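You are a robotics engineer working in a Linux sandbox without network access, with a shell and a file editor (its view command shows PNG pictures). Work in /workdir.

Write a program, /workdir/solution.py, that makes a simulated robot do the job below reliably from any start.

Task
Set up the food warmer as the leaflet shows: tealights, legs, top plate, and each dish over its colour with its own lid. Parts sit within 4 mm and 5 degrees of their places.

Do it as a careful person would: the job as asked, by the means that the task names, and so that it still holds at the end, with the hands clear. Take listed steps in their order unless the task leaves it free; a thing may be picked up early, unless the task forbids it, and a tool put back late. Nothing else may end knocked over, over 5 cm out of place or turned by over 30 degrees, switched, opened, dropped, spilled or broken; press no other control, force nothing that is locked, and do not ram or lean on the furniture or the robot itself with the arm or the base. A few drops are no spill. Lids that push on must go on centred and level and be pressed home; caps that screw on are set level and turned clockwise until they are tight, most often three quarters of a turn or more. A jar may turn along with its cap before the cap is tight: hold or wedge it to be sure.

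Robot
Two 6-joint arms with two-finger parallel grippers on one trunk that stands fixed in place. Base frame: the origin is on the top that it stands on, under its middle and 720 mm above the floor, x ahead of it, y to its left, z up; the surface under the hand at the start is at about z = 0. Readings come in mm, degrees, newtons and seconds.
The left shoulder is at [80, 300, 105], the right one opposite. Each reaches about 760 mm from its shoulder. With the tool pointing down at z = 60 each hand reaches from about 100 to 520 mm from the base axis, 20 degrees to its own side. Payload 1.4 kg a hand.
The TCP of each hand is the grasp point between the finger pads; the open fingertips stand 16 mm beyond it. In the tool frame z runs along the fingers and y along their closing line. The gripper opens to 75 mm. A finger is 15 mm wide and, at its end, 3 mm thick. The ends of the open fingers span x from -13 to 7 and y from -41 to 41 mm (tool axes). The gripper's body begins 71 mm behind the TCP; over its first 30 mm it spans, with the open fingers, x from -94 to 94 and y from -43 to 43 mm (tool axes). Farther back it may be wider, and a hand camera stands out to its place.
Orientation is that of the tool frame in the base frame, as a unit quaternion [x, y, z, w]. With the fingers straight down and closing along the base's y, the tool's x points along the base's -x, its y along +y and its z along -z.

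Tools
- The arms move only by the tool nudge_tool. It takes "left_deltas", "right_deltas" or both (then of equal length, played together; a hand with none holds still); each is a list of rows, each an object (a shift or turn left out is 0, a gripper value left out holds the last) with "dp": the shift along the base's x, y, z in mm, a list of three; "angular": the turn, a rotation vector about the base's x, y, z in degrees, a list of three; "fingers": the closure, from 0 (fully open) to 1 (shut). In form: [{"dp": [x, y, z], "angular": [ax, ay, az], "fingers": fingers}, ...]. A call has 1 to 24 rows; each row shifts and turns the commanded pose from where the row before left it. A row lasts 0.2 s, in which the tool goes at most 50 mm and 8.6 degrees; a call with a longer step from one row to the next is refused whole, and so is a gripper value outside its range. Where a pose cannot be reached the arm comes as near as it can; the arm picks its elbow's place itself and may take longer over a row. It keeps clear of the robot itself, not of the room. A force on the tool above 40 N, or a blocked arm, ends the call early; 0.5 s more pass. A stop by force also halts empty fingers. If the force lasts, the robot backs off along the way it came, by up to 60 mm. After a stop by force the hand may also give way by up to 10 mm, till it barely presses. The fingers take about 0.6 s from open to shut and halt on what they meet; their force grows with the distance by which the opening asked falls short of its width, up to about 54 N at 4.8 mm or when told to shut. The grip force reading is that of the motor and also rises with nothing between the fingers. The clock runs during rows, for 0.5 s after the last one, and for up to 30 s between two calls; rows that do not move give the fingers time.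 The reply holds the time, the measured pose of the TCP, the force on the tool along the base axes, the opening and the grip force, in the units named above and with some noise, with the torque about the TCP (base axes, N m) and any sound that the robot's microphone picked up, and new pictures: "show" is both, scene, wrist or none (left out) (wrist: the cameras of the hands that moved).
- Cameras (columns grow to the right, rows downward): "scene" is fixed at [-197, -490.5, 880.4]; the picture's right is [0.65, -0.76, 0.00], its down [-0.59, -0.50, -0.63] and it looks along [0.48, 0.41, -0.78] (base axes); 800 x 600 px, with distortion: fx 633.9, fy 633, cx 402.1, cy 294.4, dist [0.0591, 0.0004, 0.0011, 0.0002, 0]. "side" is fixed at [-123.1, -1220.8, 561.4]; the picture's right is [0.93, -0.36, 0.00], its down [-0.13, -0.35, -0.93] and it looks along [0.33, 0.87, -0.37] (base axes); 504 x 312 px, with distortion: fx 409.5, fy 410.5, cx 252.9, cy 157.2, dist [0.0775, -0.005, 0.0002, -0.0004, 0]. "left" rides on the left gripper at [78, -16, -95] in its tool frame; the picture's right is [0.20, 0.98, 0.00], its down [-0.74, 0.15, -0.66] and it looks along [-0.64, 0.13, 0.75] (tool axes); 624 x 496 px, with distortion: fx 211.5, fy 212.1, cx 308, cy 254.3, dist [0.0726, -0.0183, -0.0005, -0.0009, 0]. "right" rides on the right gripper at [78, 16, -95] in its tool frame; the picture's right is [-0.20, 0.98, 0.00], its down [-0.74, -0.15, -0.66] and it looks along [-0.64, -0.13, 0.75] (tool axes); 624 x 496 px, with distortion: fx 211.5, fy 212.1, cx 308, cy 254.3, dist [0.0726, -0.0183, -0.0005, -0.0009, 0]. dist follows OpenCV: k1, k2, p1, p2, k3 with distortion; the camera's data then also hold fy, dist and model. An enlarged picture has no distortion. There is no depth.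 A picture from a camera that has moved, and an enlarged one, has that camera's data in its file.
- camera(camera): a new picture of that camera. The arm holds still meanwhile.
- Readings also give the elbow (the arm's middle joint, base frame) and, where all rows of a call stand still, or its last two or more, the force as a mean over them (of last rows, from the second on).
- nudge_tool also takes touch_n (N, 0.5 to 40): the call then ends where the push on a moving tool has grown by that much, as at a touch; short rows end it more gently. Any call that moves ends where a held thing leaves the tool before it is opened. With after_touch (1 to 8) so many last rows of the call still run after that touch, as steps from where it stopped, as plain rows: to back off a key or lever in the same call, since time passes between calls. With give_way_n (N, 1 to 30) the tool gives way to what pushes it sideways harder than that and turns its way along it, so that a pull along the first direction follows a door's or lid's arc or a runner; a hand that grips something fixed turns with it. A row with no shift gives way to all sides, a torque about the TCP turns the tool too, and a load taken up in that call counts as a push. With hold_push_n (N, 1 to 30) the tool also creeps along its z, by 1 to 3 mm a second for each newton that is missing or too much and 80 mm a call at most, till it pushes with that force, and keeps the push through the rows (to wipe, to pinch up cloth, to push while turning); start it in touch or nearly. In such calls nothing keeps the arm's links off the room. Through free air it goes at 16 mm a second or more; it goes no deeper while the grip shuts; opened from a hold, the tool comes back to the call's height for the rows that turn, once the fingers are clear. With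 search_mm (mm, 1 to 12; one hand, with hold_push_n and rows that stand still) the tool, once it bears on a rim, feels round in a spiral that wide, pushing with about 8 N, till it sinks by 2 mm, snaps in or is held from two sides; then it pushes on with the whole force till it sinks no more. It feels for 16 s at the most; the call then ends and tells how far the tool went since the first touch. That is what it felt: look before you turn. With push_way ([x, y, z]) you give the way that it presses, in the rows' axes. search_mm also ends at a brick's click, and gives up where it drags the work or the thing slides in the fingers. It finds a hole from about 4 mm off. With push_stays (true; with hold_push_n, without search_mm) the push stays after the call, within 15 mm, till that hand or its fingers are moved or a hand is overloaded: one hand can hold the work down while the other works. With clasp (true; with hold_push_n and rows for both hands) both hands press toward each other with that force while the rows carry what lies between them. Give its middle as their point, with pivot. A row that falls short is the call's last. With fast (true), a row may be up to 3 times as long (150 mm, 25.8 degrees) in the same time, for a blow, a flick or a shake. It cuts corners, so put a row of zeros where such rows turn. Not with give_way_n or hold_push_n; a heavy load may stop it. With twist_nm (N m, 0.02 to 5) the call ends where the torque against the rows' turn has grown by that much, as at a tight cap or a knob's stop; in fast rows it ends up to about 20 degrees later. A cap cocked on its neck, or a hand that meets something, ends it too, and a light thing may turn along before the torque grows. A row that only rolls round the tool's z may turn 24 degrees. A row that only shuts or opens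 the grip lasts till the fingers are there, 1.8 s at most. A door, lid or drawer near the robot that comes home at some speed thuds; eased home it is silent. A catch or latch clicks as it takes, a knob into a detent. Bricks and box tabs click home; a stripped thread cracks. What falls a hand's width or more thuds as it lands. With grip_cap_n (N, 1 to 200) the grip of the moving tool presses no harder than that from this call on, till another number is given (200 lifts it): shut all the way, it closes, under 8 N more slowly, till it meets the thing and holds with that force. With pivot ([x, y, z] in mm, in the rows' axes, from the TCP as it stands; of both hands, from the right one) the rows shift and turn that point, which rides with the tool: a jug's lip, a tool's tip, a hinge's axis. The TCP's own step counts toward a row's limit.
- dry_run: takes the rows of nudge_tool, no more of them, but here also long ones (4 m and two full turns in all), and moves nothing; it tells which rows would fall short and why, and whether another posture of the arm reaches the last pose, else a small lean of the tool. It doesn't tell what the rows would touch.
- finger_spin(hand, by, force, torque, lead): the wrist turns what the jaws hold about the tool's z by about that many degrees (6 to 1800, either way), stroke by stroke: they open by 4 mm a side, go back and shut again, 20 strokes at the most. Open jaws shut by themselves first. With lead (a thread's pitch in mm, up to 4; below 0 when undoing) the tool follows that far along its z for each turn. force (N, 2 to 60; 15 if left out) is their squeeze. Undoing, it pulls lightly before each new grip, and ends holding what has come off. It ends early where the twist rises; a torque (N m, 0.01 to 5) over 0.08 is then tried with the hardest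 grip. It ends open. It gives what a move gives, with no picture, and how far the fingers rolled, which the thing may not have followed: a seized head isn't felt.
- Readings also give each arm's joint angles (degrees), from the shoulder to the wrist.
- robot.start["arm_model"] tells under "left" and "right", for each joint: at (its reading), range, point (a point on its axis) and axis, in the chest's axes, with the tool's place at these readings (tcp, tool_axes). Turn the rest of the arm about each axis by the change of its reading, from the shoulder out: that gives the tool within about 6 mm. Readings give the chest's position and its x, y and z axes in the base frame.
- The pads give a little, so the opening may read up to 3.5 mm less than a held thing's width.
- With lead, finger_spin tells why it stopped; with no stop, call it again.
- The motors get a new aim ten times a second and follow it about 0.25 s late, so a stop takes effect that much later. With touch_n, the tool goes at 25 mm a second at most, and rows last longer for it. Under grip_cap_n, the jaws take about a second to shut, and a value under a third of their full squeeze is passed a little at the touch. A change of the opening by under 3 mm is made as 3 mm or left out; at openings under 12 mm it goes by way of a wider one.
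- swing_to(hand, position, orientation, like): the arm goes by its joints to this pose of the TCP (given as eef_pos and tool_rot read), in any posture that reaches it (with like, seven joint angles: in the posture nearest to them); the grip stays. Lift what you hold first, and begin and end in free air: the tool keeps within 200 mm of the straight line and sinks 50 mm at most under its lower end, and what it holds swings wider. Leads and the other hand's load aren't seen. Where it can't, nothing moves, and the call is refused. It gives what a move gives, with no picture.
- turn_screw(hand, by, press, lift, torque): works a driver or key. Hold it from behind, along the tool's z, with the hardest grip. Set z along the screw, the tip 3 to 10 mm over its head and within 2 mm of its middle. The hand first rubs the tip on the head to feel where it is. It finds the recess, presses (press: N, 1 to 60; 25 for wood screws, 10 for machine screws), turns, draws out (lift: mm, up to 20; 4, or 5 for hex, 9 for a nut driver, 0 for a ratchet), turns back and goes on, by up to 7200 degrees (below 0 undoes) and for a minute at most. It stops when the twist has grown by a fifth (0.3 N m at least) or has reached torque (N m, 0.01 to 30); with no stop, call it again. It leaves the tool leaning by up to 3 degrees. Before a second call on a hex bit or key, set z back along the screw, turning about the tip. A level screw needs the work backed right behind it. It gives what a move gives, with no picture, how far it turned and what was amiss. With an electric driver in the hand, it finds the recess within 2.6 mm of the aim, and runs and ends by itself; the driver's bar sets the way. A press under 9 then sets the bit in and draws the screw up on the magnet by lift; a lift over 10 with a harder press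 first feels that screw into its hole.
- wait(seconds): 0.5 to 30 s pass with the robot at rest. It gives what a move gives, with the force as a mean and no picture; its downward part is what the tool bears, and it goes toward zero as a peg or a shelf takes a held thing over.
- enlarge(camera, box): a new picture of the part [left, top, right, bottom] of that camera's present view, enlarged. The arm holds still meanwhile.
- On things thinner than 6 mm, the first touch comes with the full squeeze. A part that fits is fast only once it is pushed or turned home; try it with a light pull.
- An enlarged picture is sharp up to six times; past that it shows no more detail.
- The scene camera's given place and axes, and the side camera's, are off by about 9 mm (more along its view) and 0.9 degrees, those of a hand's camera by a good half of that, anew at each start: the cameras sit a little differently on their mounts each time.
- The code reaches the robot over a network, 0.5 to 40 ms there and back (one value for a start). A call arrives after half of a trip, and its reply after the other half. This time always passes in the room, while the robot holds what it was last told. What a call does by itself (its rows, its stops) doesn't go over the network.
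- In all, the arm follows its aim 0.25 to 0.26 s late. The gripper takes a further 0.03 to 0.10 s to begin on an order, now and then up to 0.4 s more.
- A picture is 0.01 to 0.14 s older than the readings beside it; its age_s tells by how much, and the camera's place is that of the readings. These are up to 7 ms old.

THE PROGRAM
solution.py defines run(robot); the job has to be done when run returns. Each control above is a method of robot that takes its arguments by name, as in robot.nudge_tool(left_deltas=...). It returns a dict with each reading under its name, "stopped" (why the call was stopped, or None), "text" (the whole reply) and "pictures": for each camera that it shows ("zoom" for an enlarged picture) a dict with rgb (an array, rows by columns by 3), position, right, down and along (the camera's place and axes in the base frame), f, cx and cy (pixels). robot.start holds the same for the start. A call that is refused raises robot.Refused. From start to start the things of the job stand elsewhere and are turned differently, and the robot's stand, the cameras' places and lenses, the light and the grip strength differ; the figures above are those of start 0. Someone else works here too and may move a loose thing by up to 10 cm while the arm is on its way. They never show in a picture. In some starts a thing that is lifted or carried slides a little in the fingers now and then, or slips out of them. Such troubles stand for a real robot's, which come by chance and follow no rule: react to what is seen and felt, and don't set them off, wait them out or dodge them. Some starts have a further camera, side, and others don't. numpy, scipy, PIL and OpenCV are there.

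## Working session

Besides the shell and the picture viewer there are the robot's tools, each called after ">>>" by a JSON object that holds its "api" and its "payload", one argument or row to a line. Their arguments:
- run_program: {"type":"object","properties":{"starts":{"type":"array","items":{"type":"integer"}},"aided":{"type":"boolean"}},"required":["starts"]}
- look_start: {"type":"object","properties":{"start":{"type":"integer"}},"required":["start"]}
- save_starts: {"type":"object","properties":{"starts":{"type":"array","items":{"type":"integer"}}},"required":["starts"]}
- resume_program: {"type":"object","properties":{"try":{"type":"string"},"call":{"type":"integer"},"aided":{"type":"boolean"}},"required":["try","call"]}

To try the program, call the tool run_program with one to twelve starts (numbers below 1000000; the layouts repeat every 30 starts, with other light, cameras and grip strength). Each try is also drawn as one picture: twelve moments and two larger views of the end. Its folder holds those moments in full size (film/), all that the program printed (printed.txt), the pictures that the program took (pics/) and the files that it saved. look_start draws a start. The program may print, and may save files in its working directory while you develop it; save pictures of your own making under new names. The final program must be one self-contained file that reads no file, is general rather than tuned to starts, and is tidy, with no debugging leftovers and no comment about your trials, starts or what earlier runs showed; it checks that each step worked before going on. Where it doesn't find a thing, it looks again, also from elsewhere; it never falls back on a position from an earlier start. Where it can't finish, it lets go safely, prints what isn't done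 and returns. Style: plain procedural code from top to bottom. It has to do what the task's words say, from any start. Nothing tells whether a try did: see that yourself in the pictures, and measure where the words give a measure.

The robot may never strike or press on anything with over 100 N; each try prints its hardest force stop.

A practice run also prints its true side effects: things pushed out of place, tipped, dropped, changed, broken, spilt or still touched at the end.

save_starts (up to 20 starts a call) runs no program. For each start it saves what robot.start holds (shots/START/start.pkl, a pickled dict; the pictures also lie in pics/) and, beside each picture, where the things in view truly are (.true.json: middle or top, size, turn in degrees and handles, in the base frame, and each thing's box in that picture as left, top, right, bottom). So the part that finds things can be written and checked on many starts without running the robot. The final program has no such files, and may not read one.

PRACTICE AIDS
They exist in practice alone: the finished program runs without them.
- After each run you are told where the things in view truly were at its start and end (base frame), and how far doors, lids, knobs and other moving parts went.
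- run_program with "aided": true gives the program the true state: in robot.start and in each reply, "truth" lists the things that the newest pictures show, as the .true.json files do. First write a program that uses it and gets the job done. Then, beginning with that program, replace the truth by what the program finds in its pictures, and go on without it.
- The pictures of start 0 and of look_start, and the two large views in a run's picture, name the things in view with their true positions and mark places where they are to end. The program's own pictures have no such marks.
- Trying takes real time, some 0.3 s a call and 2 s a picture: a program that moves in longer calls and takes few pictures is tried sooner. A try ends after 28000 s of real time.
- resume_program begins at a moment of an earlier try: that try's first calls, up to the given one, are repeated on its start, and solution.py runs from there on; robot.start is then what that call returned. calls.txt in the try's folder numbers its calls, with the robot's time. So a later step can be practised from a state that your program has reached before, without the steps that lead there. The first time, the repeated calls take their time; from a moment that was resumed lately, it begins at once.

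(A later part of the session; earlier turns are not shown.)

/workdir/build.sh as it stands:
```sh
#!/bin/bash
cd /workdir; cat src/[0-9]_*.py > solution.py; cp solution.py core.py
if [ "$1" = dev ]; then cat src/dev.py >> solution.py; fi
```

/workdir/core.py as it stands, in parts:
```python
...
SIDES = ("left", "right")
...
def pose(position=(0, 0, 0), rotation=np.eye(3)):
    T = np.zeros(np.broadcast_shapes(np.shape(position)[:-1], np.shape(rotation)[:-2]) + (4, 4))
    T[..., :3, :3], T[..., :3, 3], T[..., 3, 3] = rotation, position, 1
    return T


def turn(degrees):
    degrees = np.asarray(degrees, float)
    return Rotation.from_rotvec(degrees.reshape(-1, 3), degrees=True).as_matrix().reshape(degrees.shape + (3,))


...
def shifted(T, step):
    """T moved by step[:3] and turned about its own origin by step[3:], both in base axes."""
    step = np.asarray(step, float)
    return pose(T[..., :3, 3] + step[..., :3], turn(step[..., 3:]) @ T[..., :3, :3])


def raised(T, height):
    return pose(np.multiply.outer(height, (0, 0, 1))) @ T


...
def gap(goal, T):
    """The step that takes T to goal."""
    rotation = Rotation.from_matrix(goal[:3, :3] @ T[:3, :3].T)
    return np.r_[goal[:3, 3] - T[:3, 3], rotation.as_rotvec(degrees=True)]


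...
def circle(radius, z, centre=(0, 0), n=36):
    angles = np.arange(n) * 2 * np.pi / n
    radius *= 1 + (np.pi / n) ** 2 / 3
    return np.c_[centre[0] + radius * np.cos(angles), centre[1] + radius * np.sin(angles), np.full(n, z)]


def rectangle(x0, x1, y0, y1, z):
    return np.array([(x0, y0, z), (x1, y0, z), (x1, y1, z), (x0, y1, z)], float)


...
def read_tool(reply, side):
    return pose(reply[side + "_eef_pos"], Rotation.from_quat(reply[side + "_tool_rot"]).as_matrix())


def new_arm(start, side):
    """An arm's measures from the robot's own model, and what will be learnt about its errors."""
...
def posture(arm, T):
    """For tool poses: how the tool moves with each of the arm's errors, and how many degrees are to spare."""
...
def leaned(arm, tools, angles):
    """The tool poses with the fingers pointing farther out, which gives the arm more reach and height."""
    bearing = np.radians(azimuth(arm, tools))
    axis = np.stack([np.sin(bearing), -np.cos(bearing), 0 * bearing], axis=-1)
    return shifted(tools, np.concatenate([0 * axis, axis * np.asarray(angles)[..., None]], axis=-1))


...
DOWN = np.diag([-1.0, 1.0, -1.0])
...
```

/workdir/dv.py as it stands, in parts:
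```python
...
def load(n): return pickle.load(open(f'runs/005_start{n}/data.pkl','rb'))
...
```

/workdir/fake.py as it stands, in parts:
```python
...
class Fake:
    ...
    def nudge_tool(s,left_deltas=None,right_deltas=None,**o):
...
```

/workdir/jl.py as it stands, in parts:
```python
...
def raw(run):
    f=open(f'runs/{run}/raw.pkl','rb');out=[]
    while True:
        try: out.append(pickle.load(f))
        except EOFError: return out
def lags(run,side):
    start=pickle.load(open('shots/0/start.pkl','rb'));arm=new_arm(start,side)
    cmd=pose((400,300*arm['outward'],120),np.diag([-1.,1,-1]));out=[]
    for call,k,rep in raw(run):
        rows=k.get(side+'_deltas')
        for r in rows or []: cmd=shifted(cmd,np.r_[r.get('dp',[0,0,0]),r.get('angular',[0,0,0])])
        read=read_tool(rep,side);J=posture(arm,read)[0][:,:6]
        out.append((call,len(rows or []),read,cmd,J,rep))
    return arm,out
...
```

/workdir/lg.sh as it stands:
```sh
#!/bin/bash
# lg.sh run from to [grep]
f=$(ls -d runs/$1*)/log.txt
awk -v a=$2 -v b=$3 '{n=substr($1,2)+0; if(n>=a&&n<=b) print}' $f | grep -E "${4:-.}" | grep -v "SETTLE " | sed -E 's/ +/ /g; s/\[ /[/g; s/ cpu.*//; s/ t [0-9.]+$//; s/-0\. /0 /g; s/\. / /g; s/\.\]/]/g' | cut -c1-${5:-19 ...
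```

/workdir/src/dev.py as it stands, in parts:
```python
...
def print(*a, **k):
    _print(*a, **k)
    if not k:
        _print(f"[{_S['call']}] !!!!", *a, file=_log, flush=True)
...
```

```bash
cd /workdir && head -5 runs/009_start0/calls.txt | cut -c1-200; cat runs/009_start0/printed.txt | cut -c1-200; ./lg.sh 008_start0 60 100 | cut -c1-170
```

```text
1 5.0 s nudge_tool
2 7.5 s nudge_tool
3 7.5 s camera
4 10.4 s nudge_tool
5 10.4 s camera
[0, 0, 0] [239.2, -288.4, 47.3] [0.4, 0.9, 0.1] [-0.01, 0.01, -0.03] [([239.0, -288.0, 38.0], [29.0, 47.0], 1)]
[0, 0, -3] [239.3, -288.5, 45.5] [0.5, -0.2, 0.3] [-0.02, 0.01, -0.02] [([240.0, -288.0, 37.0], [28.0, 45.0], 1)]
[0, 0, -3] [239.4, -289.0, 43.2] [-0.4, 0.4, 0.6] [0.01, -0.06, -0.01] [([240.0, -289.0, 34.0], [25.0, 43.0], 1)]
[0, 0, -3] [239.6, -288.8, 43.0] [0.5, 0.0, 4.1] [0.04, -0.03, -0.03] [([240.0, -289.0, 34.0], [25.0, 43.0], 1)]
[2, 0, 0] [239.7, -288.9, 43.0] [0.1, 0.2, 3.7] [0.02, -0.06, 0.03] [([240.0, -289.0, 34.0], [25.0, 43.0], 1)]
[1.5, 0, 0] [240.1, -288.6, 43.5] [-1.7, -0.1, 3.3] [0.02, -0.08, 0.01] [([240.0, -289.0, 34.0], [25.0, 43.0], 2)]
[-3.5, 2, 0] [239.8, -288.0, 43.3] [1.9, -1.3, 4.7] [0.12, 0.03, 0.0] [([240.0, -288.0, 34.0], [25.0, 43.0], 1)]
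[0, 1.5, 0] [239.7, -287.7, 43.5] [0.3, -1.8, 4.7] [0.13, -0.07, -0.02] [([240.0, -288.0, 34.0], [26.0, 43.0], 1)]
[0, -5.5, 0] [239.8, -289.0, 43.1] [1.0, 0.8, 4.6] [-0.08, -0.02, 0.01] [([240.0, -289.0, 34.0], [25.0, 43.0], 1)]
[0, -1.5, 0] [239.9, -289.3, 43.1] [0.3, 2.0, 5.8] [-0.17, -0.05, 0.0] [([240.0, -289.0, 34.0], [26.0, 43.0], 1)]
[-2, 3.5, 0] [239.7, -288.2, 43.1] [2.1, 0.3, 4.4] [-0.02, 0.02, -0.01] [([240.0, -289.0, 34.0], [26.0, 43.0], 1)]
[-2, 0, 0] [239.4, -288.3, 43.0] [1.4, 0.6, 4.2] [-0.03, -0.03, 0.0] [([240.0, -289.0, 34.0], [26.0, 42.0], 1)]
[0, 0, 25] [234.3, -288.3, 62.4] [-0.1, 0.1, -0.9] [0.05, 0.01, -0.02] [([235.0, -288.0, 53.0], [44.0, 62.0], 2)]
[60] .r n3 cmd [0 0 0 0 0 0] got [-0.6 -0.4 0.3 0 0 -0.3] at [211.9 -425.4 159.4] F [1 -0.3 0.5] op 51.9 g 0.0
[61] .r n24 cmd [145.3 201.9 -54.5 0.4 0 57.2] got [144.7 201.3 -54.1 0.5 0 57.1] at [356.6 -224.1 105.3] F [2 -0.4 0.4] op 51.9 g 0.1
[62] .r n23 cmd [-132.1 299.7 -48.1 0.3 0.1 54.7] got [-131.9 300.3 -48.7 0.5 -0.3 54.8] at [224.7 76.2 56.6] F [0 -1.3 0.6] op 51.9 g 0.1
[63] .r n2 cmd [0.4 -0.1 -3.8 -0.4 0.2 -0.1] got [0.4 -0.3 -3.7 -0.8 0.3 -0.2] at [225.1 75.9 52.9] F [-2 -2.7 -0.6] op 51.9 g 0.0
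[64] locate cam change [3 -1 -1.6 0.3 0.1 0 ] board:35/1.00 base:7/1.00 plate:8/1.00 reddish:14/0.66 tealight2:3/1.00 tealight3:26/1.00
[64] look tealight 3 [221 80.4 8 ] yaw 30.0 tilt 0.0 change [0.9 -0.4 0 0 0 0 ] TRUE [219.0, 80.0] foot 8.0 yaw -60.0 tilt 0
[65] .r n2 cmd [-2.1 0.8 -4.5 0 0 0 ] got [-1.1 0.5 -3.7 0 0 0.2] at [224 76.4 49.2] F [0.5 0.6 0.2] op 51.9 g 0.0
[65] settled [-1 0.3 -0.8 0.1 -0.5 -0.2]
[66] .r n5 cmd [-1.2 -0.1 -17.3 0.1 -0.5 -0.2] got [-1.7 0.3 -18.5 0 -0.4 0 ] at [222.3 76.7 30.7] F [0.6 0.3 0.8] op 51.9 g 0.0
[67] .r n2 cmd [0.5 -0.4 -0.8 0 0 0 ] got [0.1 0.1 -0.8 0 0 0 ] at [222.4 76.8 29.9] F [0 0.4 0.6] op 51.9 g 0.1
[67] settled [0.4 -0.5 0 0.1 -0.1 -0.2]
[68] .r n3 cmd [0 0 0 0 0 0] got [-0.1 -0.7 -0.7 -0.1 -0.1 -0.2] at [222.3 76.1 29.2] F [0 -1 -0.3] op 36.9 g 12.2
[69] .r n5 cmd [0.2 0.4 20 0 0 0 ] got [0.3 1.1 18 0 0 0 ] at [222.6 77.2 47.2] F [-0.5 -1.1 -1.5] op 36.9 g 12.0
[70] locate cam change [0.7 0 -0.4 0 0 0 ] board:39/1.00 base:5/1.00 plate:5/0.80 reddish:6/0.10
[70] refit tealight 3 slack 1 support 0.98 change [0.7 0.9 0.5 0.1 0 0 ]
[70] look tealight 3 [222.4 82.1 26.3] yaw 29.9 tilt 0.1 change [1.3 0.9 0.2 0.1 0.1 0 ] TRUE [220.0, 81.0] foot 27.0 yaw -60.0 tilt 1
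[70] PUT_DOWN tealight 3 seat [243.8 -287.6 22 ] yaw 0.3 tilt 0.0
[71] .r n24 cmd [63.7 -279.6 9.2 -0.2 -0.3 -54.1] got [63.8 -278.3 10.9 -0.4 -0.4 -53.9] at [286.4 -201.1 58.1] F [4.6 2.8 1.2] op 36.9 g 11.9
[72] .r n11 cmd [-51.2 -83.5 -0.4 -0.1 -0.1 -23.5] got [-51.2 -84.8 0 -0.1 -0.5 -23.5] at [235.2 -285.9 58.1] F [1.6 0.2 -0.2] op 36.9 g 12.6
[73] .r n2 cmd [-0.1 0 -3 0.3 0.2 -0.2] got [-0.9 0 -1.1 0.4 0.2 -0.3] at [234.3 -285.9 57 ] F [-0.1 0.1 0.1] op 36.9 g 12.3
[74] .r n2 cmd [0.8 0 -3.9 0 0 0 ] got [1.9 -0.5 -4.2 0 0 0 ] at [236.2 -286.4 52.8] F [-1.5 0.1 0.1] op 36.9 g 12.2
[75] .r n2 cmd [-1.1 0.5 0.3 0 0 0 ] got [-1.4 0.3 -0.8 0 0.1 -0.1] at [234.8 -286.1 52 ] F [-0.1 0 -1.1] op 36.9 g 12.4
[76] .r n2 cmd [0.3 0.2 1.1 0 0 0 ] got [-0.5 0.1 0.1 -0.1 0.1 0 ] at [234.3 -286 52.1] F [0.4 -0.2 0.1] op 36.9 g 12.5
[77] .r n2 cmd [0.8 0.1 1 0 0 0 ] got [0.4 0 1.2 0 0 0 ] at [234.7 -286 53.3] F [-0.3 -0.5 -0.6] op 36.9 g 12.6
[77] settled [0.4 0.1 -0.2 0.1 -0.2 0.2]
[78] locate cam change [-3.7 0.5 0.8 0 -0.5 0 ] board:51/0.86 base:115/0.98 plate:48/0.92 redlid:17/0.71 greenlid:52/0.68
[78] refit tealight 3 slack 1 support 1.00 change [0.3 0.8 0.4 -0.3 -1.4 0 ]
[78] look base [243.8 -189.8 8 ] yaw 0.3 tilt 0.0 change [0.5 -0.3 0 0 0 0 ] TRUE [241.0, -190.0] foot 8.0 yaw -90.0 tilt 0
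[78] look tealight 3 [239.7 -286.4 35.1] yaw -48.0 tilt 1.8 change [-3.7 1.4 2 -0.5 -2 0 ] TRUE [235.0, -286.0] foot 36.0 yaw -137.0 tilt 1
[79] .r n2 cmd [5.3 -1.6 -2 0.6 1.7 0.2] got [5.7 -1.6 -1.8 0.8 1.5 0.1] at [240.4 -287.6 51.5] F [-1.2 -0.3 -0.9] op 36.9 g 12.3
[80] .r n2 cmd [-0.5 -0.1 -0.2 0 0 0 ] got [0.1 0 0 0 0 0 ] at [240.5 -287.6 51.5] F [-0.4 -0.9 0.3] op 36.9 g 13.0
[81] .r n2 cmd [-0.6 -0.1 -0.2 0 0 0 ] got [0 0 0 0 0 0] at [240.5 -287.6 51.5] F [-0.3 0.1 0.1] op 36.9 g 12.3
[82] .r n2 cmd [-0.6 -0.1 -0.2 0 0 0 ] got [-0.9 -0.6 0 0 0 -0.1] at [239.6 -288.2 51.5] F [1.3 1 -0.6] op 36.9 g 12.6
[83] .r n2 cmd [0.3 0.5 -0.2 0 0 0 ] got [-0.2 0.5 -0.3 0.3 0.3 0.2] at [239.4 -287.7 51.2] F [-0.9 0.6 -0.4] op 36.9 g 13.0
[84] .r n2 cmd [0.6 0 0.1 0 0 0 ] got [0.1 0 0 0 -0.1 0 ] at [239.5 -287.7 51.2] F [0 1.3 -0.7] op 36.9 g 12.7
[84] settled [0.5 0.1 0.1 -0.4 0.1 0 ]
[85] locate cam change [0.4 0.3 -0.2 0 -0.2 0.1] board:44/0.86 base:116/0.98 plate:42/0.97 redlid:16/0.84 greenlid:49/0.68
[85] refit tealight 3 slack 1 support 1.00 change [0.1 0.2 0.2 0.2 -0.5 0 ]
[85] look base [243.8 -190 7.9] yaw 0.3 tilt 0.0 change [0 -0.1 0 0 0 0 ] TRUE [241.0, -190.0] foot 8.0 yaw -90.0 tilt 0
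[85] look tealight 3 [244.5 -287.4 32.8] yaw -47.6 tilt 0.9 change [0.6 0.4 -0.1 0.2 -0.6 0.1] TRUE [240.0, -287.0] foot 34.0 yaw -137.0 tilt 1
[86] .r n2 cmd [0 -0.4 -3.7 -0.6 0.7 -0.1] got [-0.2 0 -2.9 -0.5 0.7 -0.1] at [239.3 -287.7 48.3] F [-1.1 0.2 0.4] op 36.9 g 12.7
[87] .r n2 cmd [0.3 -0.4 -0.8 0 0 0 ] got [1.1 0.2 -1 0 -0.2 0 ] at [240.4 -287.5 47.3] F [-1.7 -0.6 0.7] op 36.9 g 12.7
[88] .r n2 cmd [-0.9 -0.6 0.2 0 0 0 ] got [-0.3 -0.3 0 0 0.2 0 ] at [240.1 -287.8 47.3] F [1.2 -0.7 -0.7] op 36.9 g 12.1
[89] .r n2 cmd [-0.5 -0.3 0.2 0 0 0 ] got [0 -0.1 0 0 0 0 ] at [240.1 -287.9 47.3] F [-0.1 -0.3 0.3] op 36.9 g 12.6
[90] .r n2 cmd [-0.5 -0.2 0.2 0 0 0 ] got [-1 0.1 -0.1 0 0 0 ] at [239.1 -287.8 47.2] F [-0.1 0 -0.4] op 36.9 g 12.2
[91] .r n2 cmd [0.5 -0.3 0.3 0 0 0 ] got [0.1 -0.5 0 0 0 0 ] at [239.2 -288.3 47.2] F [0.8 0.4 0.3] op 36.9 g 12.3
[91] settled [0.3 0.2 0.3 -0.1 0 0 ]
[92] .r n5 cmd [0.3 0.2 -8.7 -0.1 0 0 ] got [0.9 0 -4.1 0 -0.2 0.1] at [240.1 -288.3 43.1] F [0 1.1 3.9] op 36.9 g 12.6
[93] .r n4 cmd [0.1 0 13 0 0 0 ] got [-0.9 -0.1 6.5 0 0.6 0 ] at [239.2 -288.4 49.6] F [-0.2 -0.4 -0.8] op 36.9 g 12.0
[94] .r n2 cmd [0.5 0.3 1.9 0 0 0 ] got [-0.4 0.1 1.5 0 0 0 ] at [238.8 -288.3 51.1] F [0 0.5 -0.4] op 36.9 g 12.2
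[95] .r n2 cmd [0.9 0.2 0.4 0 0 0 ] got [0.9 0.3 1.5 0 0 0 ] at [239.7 -288 52.6] F [0.4 0.5 -1 ] op 36.9 g 12.2
[96] .r n2 cmd [0 -0.1 -1.1 0 0 0 ] got [0.3 0.1 0 0 0 0.1] at [240 -287.9 52.6] F [-2.5 -0.8 -0.6] op 36.9 g 12.2
[97] .r n2 cmd [-0.3 -0.2 -1.1 0 0 0 ] got [0.1 -0.4 -0.3 0 -0.1 -0.1] at [240.1 -288.3 52.3] F [0.3 -0.2 -0.4] op 36.9 g 12.4
[98] .r n2 cmd [-0.4 0.2 -0.8 0 0 0 ] got [-0.4 0.3 -1.4 0 0 0 ] at [239.7 -288 50.9] F [1.2 -0.2 -0.2] op 36.9 g 12.0
[98] settled [-0.1 -0.1 0.6 -0.1 -0.2 -0.1]
[99] locate cam change [-0.1 -0.2 0.3 0 -0.1 -0.1] board:44/0.80 base:116/0.98 plate:38/1.00 redlid:15/0.77 greenlid:52/0.66
[99] refit tealight 3 slack 1 support 1.00 change [0.3 0 0.2 0.2 -0.2 0 ]
[99] look base [243.8 -189.8 7.9] yaw 0.3 tilt 0.0 change [0 0.2 0 0 0 0 ] TRUE [241.0, -190.0] foot 8.0 yaw -90.0 tilt 0
[99] look tealight 3 [244.6 -288 32.7] yaw -47.7 tilt 0.3 change [0.2 -0.1 0.4 0.2 -0.2 -0.1] TRUE [240.0, -288.0] foot 33.0 yaw -137.0 tilt 2
[100] .r n2 cmd [-0.3 0.2 -3.8 0 0 0 ] got [0.5 -0.3 -2.5 0 -0.3 0 ] at [240.2 -288.3 48.4] F [0.3 -0.2 0.9] op 36.9 g 12.1
```

```bash
cd /workdir && cat > solution.py <<'EOF'
import numpy as np,pickle
def run(robot):
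    def tr(r):
        t=r.get('truth');t=t.get('things') if isinstance(t,dict) else t
        return [(x['centre'],x['foot_top_z'][0],x['tilt']) for x in t if x['name']=='tealight' and x['centre'][1]<-200 or x['name']=='warmer base']
    def mv(dp,n=1,**k):
        r=robot.nudge_tool(right_deltas=[{'dp':[v/n for v in dp]}]*n+[{}]*3,show='wrist',**k)
        print(dp,r['t'],r['right_eef_pos'],r['right_wrist_force'],tr(r),r['stopped'],[l for l in r['text'].split('\n') if not l.startswith(('t:','left','right','chest'))])
        return r
    for off in ([0,0,0],[3,0,0],[-2,2,0],[-1.5,-4,0]):
        mv(off); mv([0,0,-7],2)
        mv([0,0,0],hold_push_n=4,search_mm=4,push_way=[0,0,-1])
        r=mv([0,0,0])
        mv([0,0,50-r['right_eef_pos'][2]],3)
EOF
```

```text
(no output)
```

>>> {"api": "resume_program", "payload": {
  "try": "008_start0",
  "call": 91,
  "aided": true
}}

```text
start 0: the program ran to its end; ended at 247 s after 20 calls; force stops 0; side effects: warmer light is still touched; picture: runs/010_start0/film.png
truly, at the start (base frame, mm): warmer leg middle [441.0, 215.0, 53.0], turned 0.0 degrees; warmer leg middle [441.0, 338.0, 53.0], turned 0.0 degrees; top plate middle [406.0, -190.0, 40.0], turned -90.0 degrees; tealight middle [473.0, 40.0, 16.0], turned -90.0 degrees; red dish middle [221.0, 185.0, 27.0], turned -90.0 degrees; red dish lid middle [331.0, -450.0, 29.0], turned -90.0 degrees; tealight middle [473.0, 112.0, 16.0], turned -90.0 degrees; yellow dish middle [346.0, 205.0, 27.0], turned -90.0 degrees; yellow dish lid middle [445.0, -450.0, 29.0], turned -90.0 degrees; tealight middle [371.0, 325.0, 16.0], turned -90.0 degrees; green dish middle [271.0, 315.0, 27.0], turned -90.0 degrees; green dish lid middle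 [217.0, -450.0, 29.0], turned -90.0 degrees; warmer base middle [241.0, -190.0, 21.0], turned -90.0 degrees; warmer parts board middle [331.0, -60.0, 10.0], turned -90.0 degrees; blue drying cloth middle [602.0, -497.0, 22.0], its own corners [[544.0, -388.0, 1.0], [603.0, -503.0, 1.0], [513.0, -625.0, 13.0], [666.0, -511.0, 1.0]], 18% lying open; food warmer leaflet middle [601.0, -48.0, 133.0], turned -90.0 degrees
truly, at the end (base frame, mm): warmer leg middle [441.0, 215.0, 53.0], turned 0.0 degrees; warmer leg middle [441.0, 338.0, 53.0], turned 0.0 degrees; top plate middle [406.0, -190.0, 40.0], turned -90.0 degrees; tealight middle [231.0, -312.0, 35.0], turned -136.0 degrees; red dish middle [221.0, 185.0, 27.0], turned -90.0 degrees; red dish lid middle [331.0, -450.0, 29.0], turned -90.0 degrees; tealight middle [473.0, 112.0, 16.0], turned -90.0 degrees; yellow dish middle [346.0, 205.0, 27.0], turned -90.0 degrees; yellow dish lid middle [445.0, -450.0, 29.0], turned -90.0 degrees; tealight middle [371.0, 325.0, 16.0], turned -90.0 degrees; green dish middle [271.0, 315.0, 27.0], turned -90.0 degrees; green dish lid middle [217.0, -450.0, 29.0], turned -90.0 degrees; warmer base middle [241.0, -190.0, 21.0], turned -90.0 degrees; warmer parts board middle [331.0, -60.0, 10.0], turned -90.0 degrees; blue drying cloth middle [602.0, -497.0, 22.0], its own corners [[544.0, -388.0, 1.0], [603.0, -503.0, 1.0], [513.0, -625.0, 13.0], [666.0, -511.0, 1.0]], 18% lying open; food warmer leaflet middle [601.0, -48.0, 133.0], turned -90.0 degrees
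.5, -1.4, -0.5]']
[0, 0, 0] 177.4 [240.5, -288.5, 42.2] [1.2, -4.0, 6.7] [([240.0, -290.0, 34.0], 24.0, 3), ([241.0, -190.0, 21.0], 8.0, 0)] None []
[0, 0, 7.799999999999997] 179.1 [239.9, -288.5, 43.0] [-0.6, -3.4, -0.4] [([240.0, -290.0, 34.0], 24.0, 3), ([241.0, -190.0, 21.0], 8.0, 0)] None []
[3, 0, 0] 180.4 [240.3, -288.5, 43.1] [-1.4, -3.3, -0.7] [([240.0, -290.0, 34.0], 24.0, 4), ([241.0, -190.0, 21.0], 8.0, 0)] None []
[0, 0, -7] 182.0 [240.8, -288.5, 42.5] [1.1, -2.5, 4.9] [([240.0, -290.0, 34.0], 24.0, 4), ([241.0, -190.0, 21.0], 8.0, 0)] None []
[0, 0, 0] 198.7 [237.9, -292.5, 44.5] [2.2, 4.5, 5.3] [([240.0, -291.0, 36.0], 26.0, 5), ([241.0, -190.0, 21.0], 8.0, 0)] None ['the right tool went since the first touch: [-1.6, -1.8, 2.0]']
[0, 0, 0] 200.0 [237.8, -292.5, 44.4] [1.9, 3.2, 5.9] [([239.0, -291.0, 36.0], 26.0, 5), ([241.0, -190.0, 21.0], 8.0, 0)] None []
[0, 0, 5.600000000000001] 201.7 [236.6, -292.7, 45.3] [1.9, 1.8, 1.7] [([239.0, -291.0, 36.0], 26.0, 4), ([241.0, -190.0, 21.0], 8.0, 0)] None []
[-2, 2, 0] 203.1 [226.3, -303.7, 44.6] [1.4, 0.7, -0.2] [([227.0, -304.0, 36.0], 27.0, 1), ([241.0, -190.0, 21.0], 8.0, 0)] None []
[0, 0, -7] 204.6 [226.6, -303.2, 43.8] [1.4, 0.5, 7.2] [([227.0, -304.0, 35.0], 27.0, 0), ([241.0, -190.0, 21.0], 8.0, 0)] None []
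[0, 0, 0] 221.3 [227.5, -305.5, 44.1] [1.2, 1.8, 5.3] [([227.0, -305.0, 35.0], 27.0, 1), ([241.0, -190.0, 21.0], 8.0, 0)] None ['the right tool went since the first touch: [0.5, -1.3, 0.1]']
[0, 0, 0] 222.6 [227.5, -305.6, 44.1] [0.6, 1.1, 6.7] [([227.0, -305.0, 35.0], 27.0, 1), ([241.0, -190.0, 21.0], 8.0, 0)] None []
[0, 0, 5.899999999999999] 224.3 [230.8, -306.8, 44.4] [-0.4, 1.2, -0.1] [([231.0, -307.0, 35.0], 27.0, 0), ([241.0, -190.0, 21.0], 8.0, 0)] None []
[-1.5, -4, 0] 225.7 [231.6, -310.7, 44.1] [1.0, 0.8, 1.1] [([231.0, -311.0, 35.0], 27.0, 1), ([241.0, -190.0, 21.0], 8.0, 0)] None []
[0, 0, -7] 227.2 [231.8, -310.8, 43.8] [2.6, 1.0, 6.3] [([231.0, -311.0, 35.0], 27.0, 1), ([241.0, -190.0, 21.0], 8.0, 0)] None []
[0, 0, 0] 243.9 [231.5, -311.8, 43.9] [-0.4, 0.9, 5.7] [([231.0, -311.0, 35.0], 26.0, 1), ([241.0, -190.0, 21.0], 8.0, 0)] None ['the right tool went since the first touch: [-0.2, -0.6, -0.1]']
[0, 0, 0] 245.2 [231.5, -311.8, 43.9] [-0.4, 1.9, 6.2] [([231.0, -311.0, 35.0], 26.0, 1), ([241.0, -190.0, 21.0], 8.0, 0)] None []
[0, 0, 6.100000000000001] 246.9 [231.4, -312.6, 44.1] [-0.6, 2.2, 1.8] [([231.0, -312.0, 35.0], 26.0, 1), ([241.0, -190.0, 21.0], 8.0, 0)] None []
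```

```bash
cd /workdir && ./build.sh && cat >> solution.py <<'EOF'

import pickle
def run(robot):
    arm=new_arm(robot.start,'right'); S={'cmd':pose((400,-300,120),DOWN)}; out=[]
    def play(steps,tag,still=0):
        for s in steps: S['cmd']=shifted(S['cmd'],s)
        r=robot.nudge_tool(right_deltas=[{'dp':list(map(float,s[:3])),'angular':list(map(float,s[3:]))} for s in steps]+[{}]*still)
        out.append((tag,len(steps),still,S['cmd'],read_tool(r,'right'),r['right_joint angles'],r['right_wrist_force'],r['t']))
    def jstep(dq,tag,n=1,still=0):
        J=posture(arm,S['cmd'])[0][:,:6]; play([J@(np.ones(6)*dq)/n]*n,tag,still)
    def goto(T):
        g=gap(T,S['cmd']); n=int(max(norm(g[:3])/20,norm(g[3:])/5))+1; play([g/n]*n,'goto',2)
    rng=np.random.default_rng(0)
    for name,T in (('A',pose((240,-200,110),turn((0,0,30))@DOWN)),('B',leaned(arm,pose((470,-60,110),turn((0,0,30))@DOWN),10))):
        goto(raised(S['cmd'],0)); goto(T)
        for s in [.1]*10+[-.1]*20+[.1]*10: jstep(s,name+'s1')
        for s in [.3]*3+[-.3]*6+[.3]*3: jstep(s,name+'s3'); play([],name+'w',1)
        for s in [1]*2+[-1]*4+[1]*2: jstep(s,name+'s10'); play([],name+'w',1)
        for s in [1]*2+[-1]*4+[1]*2: jstep(s,name+'r10',5); play([],name+'w',1)
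        for k in range(8):
            jstep(rng.uniform(-.7,.7,6),name+'rand',2)
            J=posture(arm,S['cmd'])[0][:,:6]
            amp=np.r_[0,[a*(-1)**i for i,a in enumerate(np.linspace(.7,.0,11))]]
            play([J@(np.ones(6)*d)/2 for d in np.diff(amp) for _ in range(2)],name+'dither',2)
    pickle.dump(out,open('sysid.pkl','wb'))
EOF
```

```text
(no output)
```

>>> {"api": "run_program", "payload": {
  "starts": [0],
  "aided": true
}}

```text
start 0: the program ran to its end; ended at 259 s after 228 calls; force stops 0; side effects: none; picture: runs/011_start0/film.png
truly, at the start (base frame, mm): warmer leg middle [441.0, 215.0, 53.0], turned 0.0 degrees; warmer leg middle [441.0, 338.0, 53.0], turned 0.0 degrees; top plate middle [406.0, -190.0, 40.0], turned -90.0 degrees; tealight middle [473.0, 40.0, 16.0], turned -90.0 degrees; red dish middle [221.0, 185.0, 27.0], turned -90.0 degrees; red dish lid middle [331.0, -450.0, 29.0], turned -90.0 degrees; tealight middle [473.0, 112.0, 16.0], turned -90.0 degrees; yellow dish middle [346.0, 205.0, 27.0], turned -90.0 degrees; yellow dish lid middle [445.0, -450.0, 29.0], turned -90.0 degrees; tealight middle [371.0, 325.0, 16.0], turned -90.0 degrees; green dish middle [271.0, 315.0, 27.0], turned -90.0 degrees; green dish lid middle [217.0, -450.0, 29.0], turned -90.0 degrees; warmer base middle [241.0, -190.0, 21.0], turned -90.0 degrees; warmer parts board middle [331.0, -60.0, 10.0], turned -90.0 degrees; blue drying cloth middle [602.0, -497.0, 22.0], its own corners [[544.0, -388.0, 1.0], [603.0, -503.0, 1.0], [513.0, -625.0, 13.0], [666.0, -511.0, 1.0]], 18% lying open; food warmer leaflet middle [601.0, -48.0, 133.0], turned -90.0 degrees
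truly, at the end (base frame, mm): warmer leg middle [441.0, 215.0, 53.0], turned 0.0 degrees; warmer leg middle [441.0, 338.0, 53.0], turned 0.0 degrees; top plate middle [406.0, -190.0, 40.0], turned -90.0 degrees; tealight middle [473.0, 40.0, 16.0], turned -90.0 degrees; red dish middle [221.0, 185.0, 27.0], turned -90.0 degrees; red dish lid middle [331.0, -450.0, 29.0], turned -90.0 degrees; tealight middle [473.0, 112.0, 16.0], turned -90.0 degrees; yellow dish middle [346.0, 205.0, 27.0], turned -90.0 degrees; yellow dish lid middle [445.0, -450.0, 29.0], turned -90.0 degrees; tealight middle [371.0, 325.0, 16.0], turned -90.0 degrees; green dish middle [271.0, 315.0, 27.0], turned -90.0 degrees; green dish lid middle [217.0, -450.0, 29.0], turned -90.0 degrees; warmer parts board middle [331.0, -60.0, 10.0], turned -90.0 degrees; food warmer leaflet middle [601.0, -48.0, 133.0], turned -90.0 degrees; warmer base middle [241.0, -190.0, 21.0], turned -90.0 degrees
```

```bash
cd /workdir && cat > sid.py <<'EOF'
import pickle,sys,numpy as np
from core import *
import matplotlib; matplotlib.use('Agg'); import matplotlib.pyplot as plt
out=pickle.load(open(f'runs/{sys.argv[1]}/sysid.pkl','rb'))
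arm=new_arm(pickle.load(open('shots/0/start.pkl','rb')),'right')
fig,ax=plt.subplots(6,2,figsize=(17,12))
for c,name in enumerate('AB'):
    rows=[o for o in out if o[0].startswith(name)]
    T0=rows[0][3];J=posture(arm,T0)[0][:,:6]
    u=np.array([np.linalg.solve(J,gap(o[3],T0)) for o in rows]);lag=np.array([np.linalg.solve(J,gap(o[3],o[4])) for o in rows])
    for j in range(6):
        ax[j,c].plot(u[:,j],'k.-',lw=.5,ms=2);ax[j,c].plot(u[:,j]-lag[:,j],'r.-',lw=.5,ms=3);ax[j,c].grid()
plt.tight_layout();plt.savefig('tmp/p.png',dpi=90)
EOF
python3 sid.py 011_start0
```

```text
Traceback (most recent call last):
  File "/workdir/sid.py", line 3, in <module>
    import matplotlib; matplotlib.use('Agg'); import matplotlib.pyplot as plt
    ^^^^^^^^^^^^^^^^^
ModuleNotFoundError: No module named 'matplotlib'
```

```bash
cd /workdir && cat > plot.py <<'EOF'
import cv2,numpy as np
COL=[(0,0,0),(0,0,255),(255,0,0),(0,150,0),(0,150,200),(200,0,200)]
def panel(series,w=750,h=170,title='',step=None,xs=None,lines=True):
    im=np.full((h,w,3),255,np.uint8);a=np.concatenate([np.ravel(s) for s in series]);lo,hi=a.min(),a.max();hi+=1e-6
    step=step or 10**np.floor(np.log10((hi-lo)/2.5))
    Y=lambda v:int(h-5-(v-lo)/(hi-lo)*(h-10))
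    for v in np.arange(np.ceil(lo/step),np.floor(hi/step)+1)*step:
        cv2.line(im,(0,Y(v)),(w,Y(v)),(225,225,225));cv2.putText(im,f'{v:.3g}',(0,Y(v)),0,.33,(90,90,90))
    if xs is None: xs=[np.arange(len(s)) for s in series]
    x0,x1=min(np.min(x) for x in xs),max(np.max(x) for x in xs)
    for s,x,c in zip(series,xs,COL):
        p=np.array([(int(35+(xx-x0)/(x1-x0)*(w-40)),Y(v)) for xx,v in zip(x,s)],np.int32)
        if lines: cv2.polylines(im,[p],False,c,1,cv2.LINE_AA)
        for q in p: cv2.circle(im,tuple(map(int,q)),1,c,-1)
    cv2.putText(im,title+('' if lines else f'  x {x0:.3g}..{x1:.3g}'),(50,12),0,.45,(0,0,0));cv2.rectangle(im,(0,0),(w-1,h-1),(0,0,0));return im
def grid(ps,cols,path='tmp/p.png'):
    while len(ps)%cols: ps.append(np.full_like(ps[0],255))
    cv2.imwrite(path,np.vstack([np.hstack(ps[i:i+cols]) for i in range(0,len(ps),cols)]))
EOF
cat > sid.py <<'EOF'
import pickle,sys,numpy as np
from core import *
from plot import *
out=pickle.load(open(f'runs/{sys.argv[1]}/sysid.pkl','rb'))
arm=new_arm(pickle.load(open('shots/0/start.pkl','rb')),'right')
ps=[[None]*2 for _ in range(6)]
for c,name in enumerate('AB'):
    rows=[o for o in out if o[0].startswith(name)]
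    T0=rows[0][3];J=posture(arm,T0)[0][:,:6]
    u=np.array([np.linalg.solve(J,gap(o[3],T0)) for o in rows]);lag=np.array([np.linalg.solve(posture(arm,o[3])[0][:,:6],gap(o[3],o[4])) for o in rows])
    for j in range(6): ps[j][c]=panel([u[:,j],u[:,j]-lag[:,j]],title=f'{name} joint {j}',step=.5)
grid(sum(ps,[]),2)
EOF
python3 sid.py 011_start0
```

```text
Traceback (most recent call last):
  File "/workdir/sid.py", line 11, in <module>
    for j in range(6): ps[j][c]=panel([u[:,j],u[:,j]-lag[:,j]],title=f'{name} joint {j}',step=.5)
                                ~~~~~^^^^^^^^^^^^^^^^^^^^^^^^^^^^^^^^^^^^^^^^^^^^^^^^^^^^^^^^^^^^
  File "/workdir/plot.py", line 7, in panel
    for v in np.arange(np.ceil(lo/step),np.floor(hi/step)+1)*step:
             ~~~~~~~~~^^^^^^^^^^^^^^^^^^^^^^^^^^^^^^^^^^^^^^
ValueError: Maximum allowed size exceeded
```

View /workdir/tmp/p.png

```text
The path /workdir/tmp/p.png does not exist. Please provide a valid path.
```

```bash
cd /workdir && python3 -c "
import pickle,numpy as np
from core import *
np.set_printoptions(precision=1,suppress=True,linewidth=200)
out=pickle.load(open('runs/011_start0/sysid.pkl','rb'))
arm=new_arm(pickle.load(open('shots/0/start.pkl','rb')),'right')
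for o in out[:5]+out[112:122]: print(o[0],o[3][:3,3],o[4][:3,3],o[5],posture(arm,o[3])[1])
"
```

```text
goto [ 400. -300.  120.] [ 397.2 -296.6  120.8] [0.4, 26.4, 0.0, 73.2, 82.2, 89.8, 0.3] 8.005533931319277
goto [ 240. -200.  110.] [ 238.3 -196.9  111.1] [29.9, -3.0, 0.0, 111.1, 73.8, 89.8, -0.3] 15.78272452010765
As1 [ 238.9 -199.8  109.4] [ 236.9 -196.5  110.2] [30.1, -3.1, 0.0, 111.4, 73.7, 89.8, -0.1] 15.683664315156364
As1 [ 237.8 -199.6  108.8] [ 235.5 -196.9  110.3] [30.3, -3.0, 0.0, 111.4, 74.1, 89.8, 0.0] 15.584603020745092
As1 [ 236.7 -199.4  108.2] [ 234.3 -196.4  109.3] [30.2, -2.8, 0.0, 111.4, 74.1, 89.4, 0.3] 15.485540625452188
Arand [ 237.2 -188.4  107.6] [ 233.3 -184.4  108.2] [31.7, -3.4, 0.0, 111.9, 72.4, 87.4, -0.1] 17.22663923067168
Adither [ 237.2 -188.4  107.6] [ 233.2 -185.4  108.8] [31.4, -3.5, 0.0, 111.9, 72.5, 87.4, -0.3] 17.22663923067168
goto [ 237.2 -188.4  107.6] [ 233.2 -185.4  108.8] [31.4, -3.5, 0.0, 111.9, 72.5, 87.4, -0.3] 17.22663923067168
goto [470. -60. 110.] [444.2 -68.3 114. ] [30.8, 50.4, 0.0, 33.8, 88.3, 89.4, 0.5] -7.0
Bs1 [468.9 -59.3 108.8] [442.6 -68.1 108.2] [30.9, 49.9, 0.0, 36.2, 87.0, 89.4, 0.5] -7.03114777414558
Bs1 [467.7 -58.6 107.6] [441.6 -67.5 107.9] [31.1, 49.7, 0.0, 36.5, 86.9, 89.4, 0.6] -7.181308490671569
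Bs1 [466.5 -57.9 106.5] [440.8 -67.7 105.5] [31.1, 49.7, 0.0, 37.2, 86.6, 89.4, 0.7] -7.331470810832258
Bs1 [465.4 -57.2 105.3] [440.2 -65.6 106.8] [31.4, 51.0, 0.0, 34.5, 88.3, 89.4, 0.9] -7.481634742785161
Bs1 [464.2 -56.5 104.2] [438.5 -65.5 103.2] [31.5, 50.4, 0.0, 36.4, 87.4, 89.4, 1.0] -7.631800294685291
Bs1 [463.1 -55.8 103. ] [437.6 -64.5 103.9] [31.5, 50.5, 0.0, 36.1, 87.6, 89.0, 1.1] -7.781967474685189
```

```bash
cd /workdir && cat > sid.py <<'EOF'
import pickle,sys,numpy as np
from core import *
from plot import *
out=pickle.load(open(f'runs/{sys.argv[1]}/sysid.pkl','rb'))
arm=new_arm(pickle.load(open('shots/0/start.pkl','rb')),'right')
ps=[]
rows=[o for o in out if o[0].startswith(sys.argv[2])]
T0=rows[0][3];J=posture(arm,T0)[0][:,:6]
u=np.array([np.linalg.solve(J,gap(o[3],T0)) for o in rows]);lag=np.array([np.linalg.solve(posture(arm,o[3])[0][:,:6],gap(o[3],o[4])) for o in rows])
for j in range(6): ps+=[panel([u[:,j],u[:,j]-lag[:,j]+lag[:,j].mean()],title=f'joint {j}',step=.5),panel([lag[:,j]],title=f'lag {j}',step=.1)]
grid(ps,2)
EOF
python3 sid.py 011_start0 A
```

```text
(no output)
```

View /workdir/tmp/p.png

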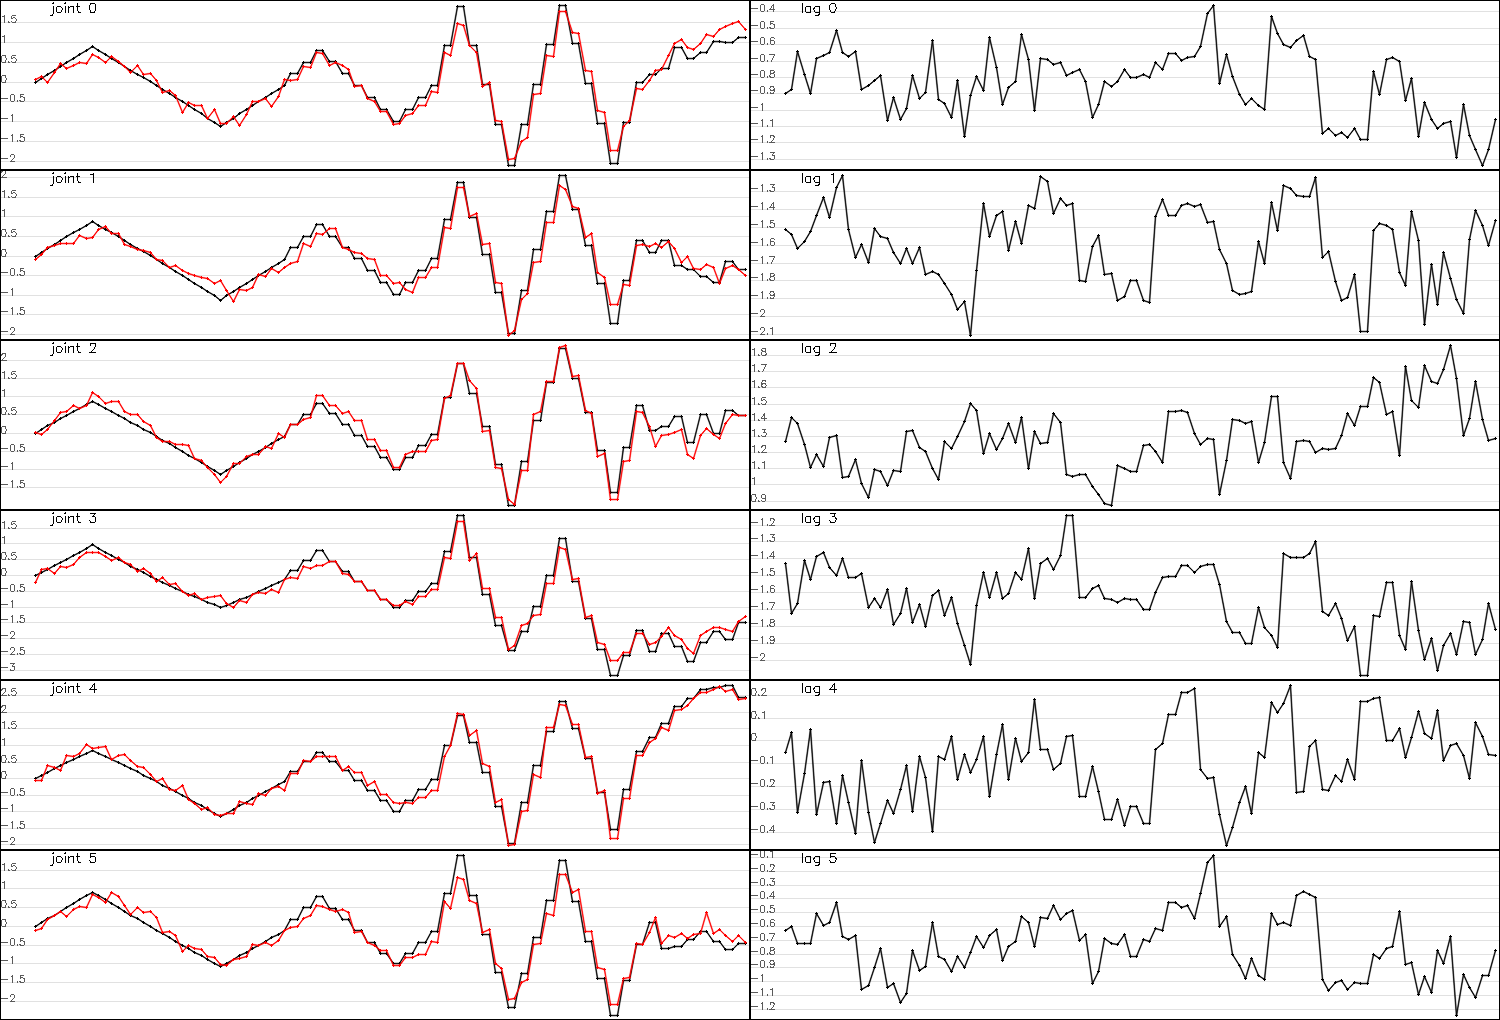

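```bash
cd /workdir && cat > t8.py <<'EOF'
import pickle,numpy as np
from core import *
import jl
np.set_printoptions(precision=1,suppress=True,linewidth=200)
out=pickle.load(open('runs/011_start0/sysid.pkl','rb'))
arm=new_arm(pickle.load(open('shots/0/start.pkl','rb')),'right')
a=dict(arm,pitch_limit=999,roll_limit=999)
for o in out[:2]+out[115:119]: print(o[0],o[4][:3,3],o[5],posture(a,o[4])[1]*2+14)
for run in('007_start0','008_start0'):
  for side in SIDES:
    ar=dict(new_arm(pickle.load(open('shots/0/start.pkl','rb')),side),pitch_limit=999,roll_limit=999)
    for c,k,r in jl.raw(run):
        if k.get(side+'_deltas') and r[side+'_joint angles'][3]<58:
            rows=k[side+'_deltas'];d=np.sum([x.get('dp',[0,0,0]) for x in rows],axis=0)
            print(run,side,c,len(rows),d,r[side+'_eef_pos'],r[side+'_joint angles'][1:5],round(posture(ar,read_tool(r,side))[1]*2+14,1))
EOF
python3 t8.py | head -70
```

```text
goto [ 397.2 -296.6  120.8] [0.4, 26.4, 0.0, 73.2, 82.2, 89.8, 0.3] 59.47461595907967
goto [ 238.3 -196.9  111.1] [29.9, -3.0, 0.0, 111.1, 73.8, 89.8, -0.3] 61.76610419723781
goto [444.2 -68.3 114.0] [30.8, 50.4, 0.0, 33.8, 88.3, 89.4, 0.5] 19.763231952032996
Bs1 [442.6 -68.1 108.2] [30.9, 49.9, 0.0, 36.2, 87.0, 89.4, 0.5] 22.50570048372664
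Bs1 [441.6 -67.5 107.9] [31.1, 49.7, 0.0, 36.5, 86.9, 89.4, 0.6] 22.62966626866181
Bs1 [440.8 -67.7 105.5] [31.1, 49.7, 0.0, 37.2, 86.6, 89.4, 0.7] 23.3775572131491Traceback (most recent call last):
  File "/workdir/t8.py", line 12, in <module>
    for c,k,r in jl.raw(run):
                 ~~~~~~^^^^^
  File "/workdir/jl.py", line 5, in raw
    f=open(f'runs/{run}/raw.pkl','rb');out=[]
FileNotFoundError: [Errno 2] No such file or directory: 'runs/007_start0/raw.pkl'
```

```bash
cd /workdir && sed -i "s/('007_start0','008_start0')/('008_start2','008_start0')/" t8.py && python3 t8.py | tail -n +7 | head -60
```

```text
008_start2 left 26 14 [  44.6 -147.1  -70.7] [471.0, 42.4, 60.1] [53.4, 0.0, 40.6, 78.0] 26.9
008_start2 left 27 2 [ 1.0 -0.9 -7.2] [471.6, 42.0, 51.8] [54.1, 0.0, 41.2, 77.3] 27.2
008_start2 left 29 2 [-1.7 -1.9 -2.5] [469.5, 39.9, 47.1] [54.0, 0.0, 42.4, 76.4] 28.6
008_start2 left 30 4 [  0.1   0.4 -14.3] [470.4, 40.0, 30.1] [52.3, 0.0, 49.4, 70.3] 35.8
008_start2 left 31 2 [-0.9  0.3  0.7] [469.6, 39.5, 30.4] [52.1, 0.0, 49.7, 70.1] 36.0
008_start2 left 32 2 [-0.1  0.8  0.4] [469.2, 40.2, 30.3] [51.9, 0.0, 50.1, 70.1] 36.2
008_start2 left 33 3 [ 0  0  0] [469.6, 40.0, 32.8] [51.8, 0.0, 49.8, 70.3] 36.0
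008_start2 left 34 5 [ 0.3 -0.2 20.0] [468.8, 40.0, 53.9] [52.0, 0.0, 44.6, 75.1] 30.8
008_start0 left 26 14 [  46.7 -147.7  -69.6] [475.2, 43.9, 60.4] [54.7, 0.0, 38.1, 79.7] 24.2
008_start0 left 27 2 [ 0.7  0.1 -5.2] [475.7, 44.2, 54.3] [55.3, 0.0, 38.4, 79.3] 24.6
008_start0 left 29 3 [-2.9 -3.0 -4.8] [472.9, 41.9, 45.8] [55.1, 0.0, 40.7, 77.6] 27.1
008_start0 left 30 2 [-0.1 -0.7  3.8] [473.4, 40.2, 51.9] [55.1, 0.0, 39.2, 78.6] 25.5
008_start0 left 31 2 [-0.6  1.0 -2.4] [471.7, 41.6, 47.5] [54.7, 0.0, 41.1, 77.6] 27.2
008_start0 left 32 2 [ 1.1 -0.4  2.1] [473.7, 40.6, 55.2] [54.8, 0.0, 39.1, 78.7] 25.5
008_start0 left 33 2 [-0.9  0.6 -5.7] [472.1, 41.4, 44.7] [54.7, 0.0, 41.6, 77.0] 27.8
008_start0 left 34 2 [ 0.7 -0.2  4.9] [474.1, 40.6, 52.9] [55.0, 0.0, 39.2, 78.5] 25.6
008_start0 left 35 5 [ -1.5   0.7 -19.9] [472.2, 42.1, 30.2] [53.8, 0.0, 46.6, 72.8] 32.8
008_start0 left 36 2 [ 0.5 -0.8  0.8] [473.4, 40.4, 33.6] [53.9, 0.0, 45.8, 73.1] 31.9
008_start0 left 37 2 [-0.8  0.9 -2.6] [470.7, 41.9, 27.5] [53.6, 0.0, 47.7, 72.1] 34.0
008_start0 left 38 2 [ 1.9 -0.6  3.5] [472.9, 41.4, 30.9] [53.4, 0.0, 47.2, 72.3] 33.3
008_start0 left 39 3 [ 0  0  0] [473.4, 40.9, 34.0] [53.2, 0.0, 47.1, 72.3] 33.0
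008_start0 left 40 5 [ 0.2 -0.1 20.0] [473.6, 40.5, 54.5] [54.0, 0.0, 40.8, 77.5] 27.1
008_start0 right 63 2 [ 0.4 -0.1 -3.8] [225.1, 75.9, 52.9] [45.6, 0.0, 57.6, 78.3] 43.9
```

```bash
cd /workdir && ./build.sh && cat >> solution.py <<'EOF'

def run(robot):
    np.set_printoptions(precision=1,suppress=True,linewidth=200)
    arm=new_arm(robot.start,'right'); S={'cmd':pose((400,-300,120),DOWN)}
    def play(steps,still=0):
        for s in steps: S['cmd']=shifted(S['cmd'],s)
        r=robot.nudge_tool(right_deltas=[{'dp':list(map(float,s[:3])),'angular':list(map(float,s[3:]))} for s in steps]+[{}]*still)
        return np.array(r['right_eef_pos'])
    def goto(T):
        g=gap(T,S['cmd']); n=int(max(norm(g[:3])/20,norm(g[3:])/5))+1; return play([g/n]*n,2)
    f=open('z.txt','w')
    for T in (leaned(arm,pose((465,-110,95),turn((0,0,25))@DOWN),12),leaned(arm,pose((440,-120,95),turn((0,0,25))@DOWN),12),pose((400,-150,95),turn((0,0,25))@DOWN)):
        p=goto(T); print('bend',posture(dict(arm,pitch_limit=999,roll_limit=999),T)[1]*2+14,p,file=f)
        for n in (1,2,4):
            for dz in (3,-3,3,-3,-1.5,1.5):
                a=play([np.array([0,0,dz/n,0,0,0])]*n); b=[play([],1) for _ in range(3)]
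                print(n,dz,np.array([a[2]]+[x[2] for x in b])-p[2],(b[-1]-p)[:2],file=f); p=b[-1]
    f.close()
EOF
```

```text
(no output)
```

>>> {"api": "resume_program", "payload": {
  "try": "011_start0",
  "call": 0,
  "aided": true
}}

```text
refused: call: 1 to 228 in that try
```

```bash
cd /workdir && cat runs/012*/z.txt
```

```text
cat: 'runs/012*/z.txt': No such file or directory
```

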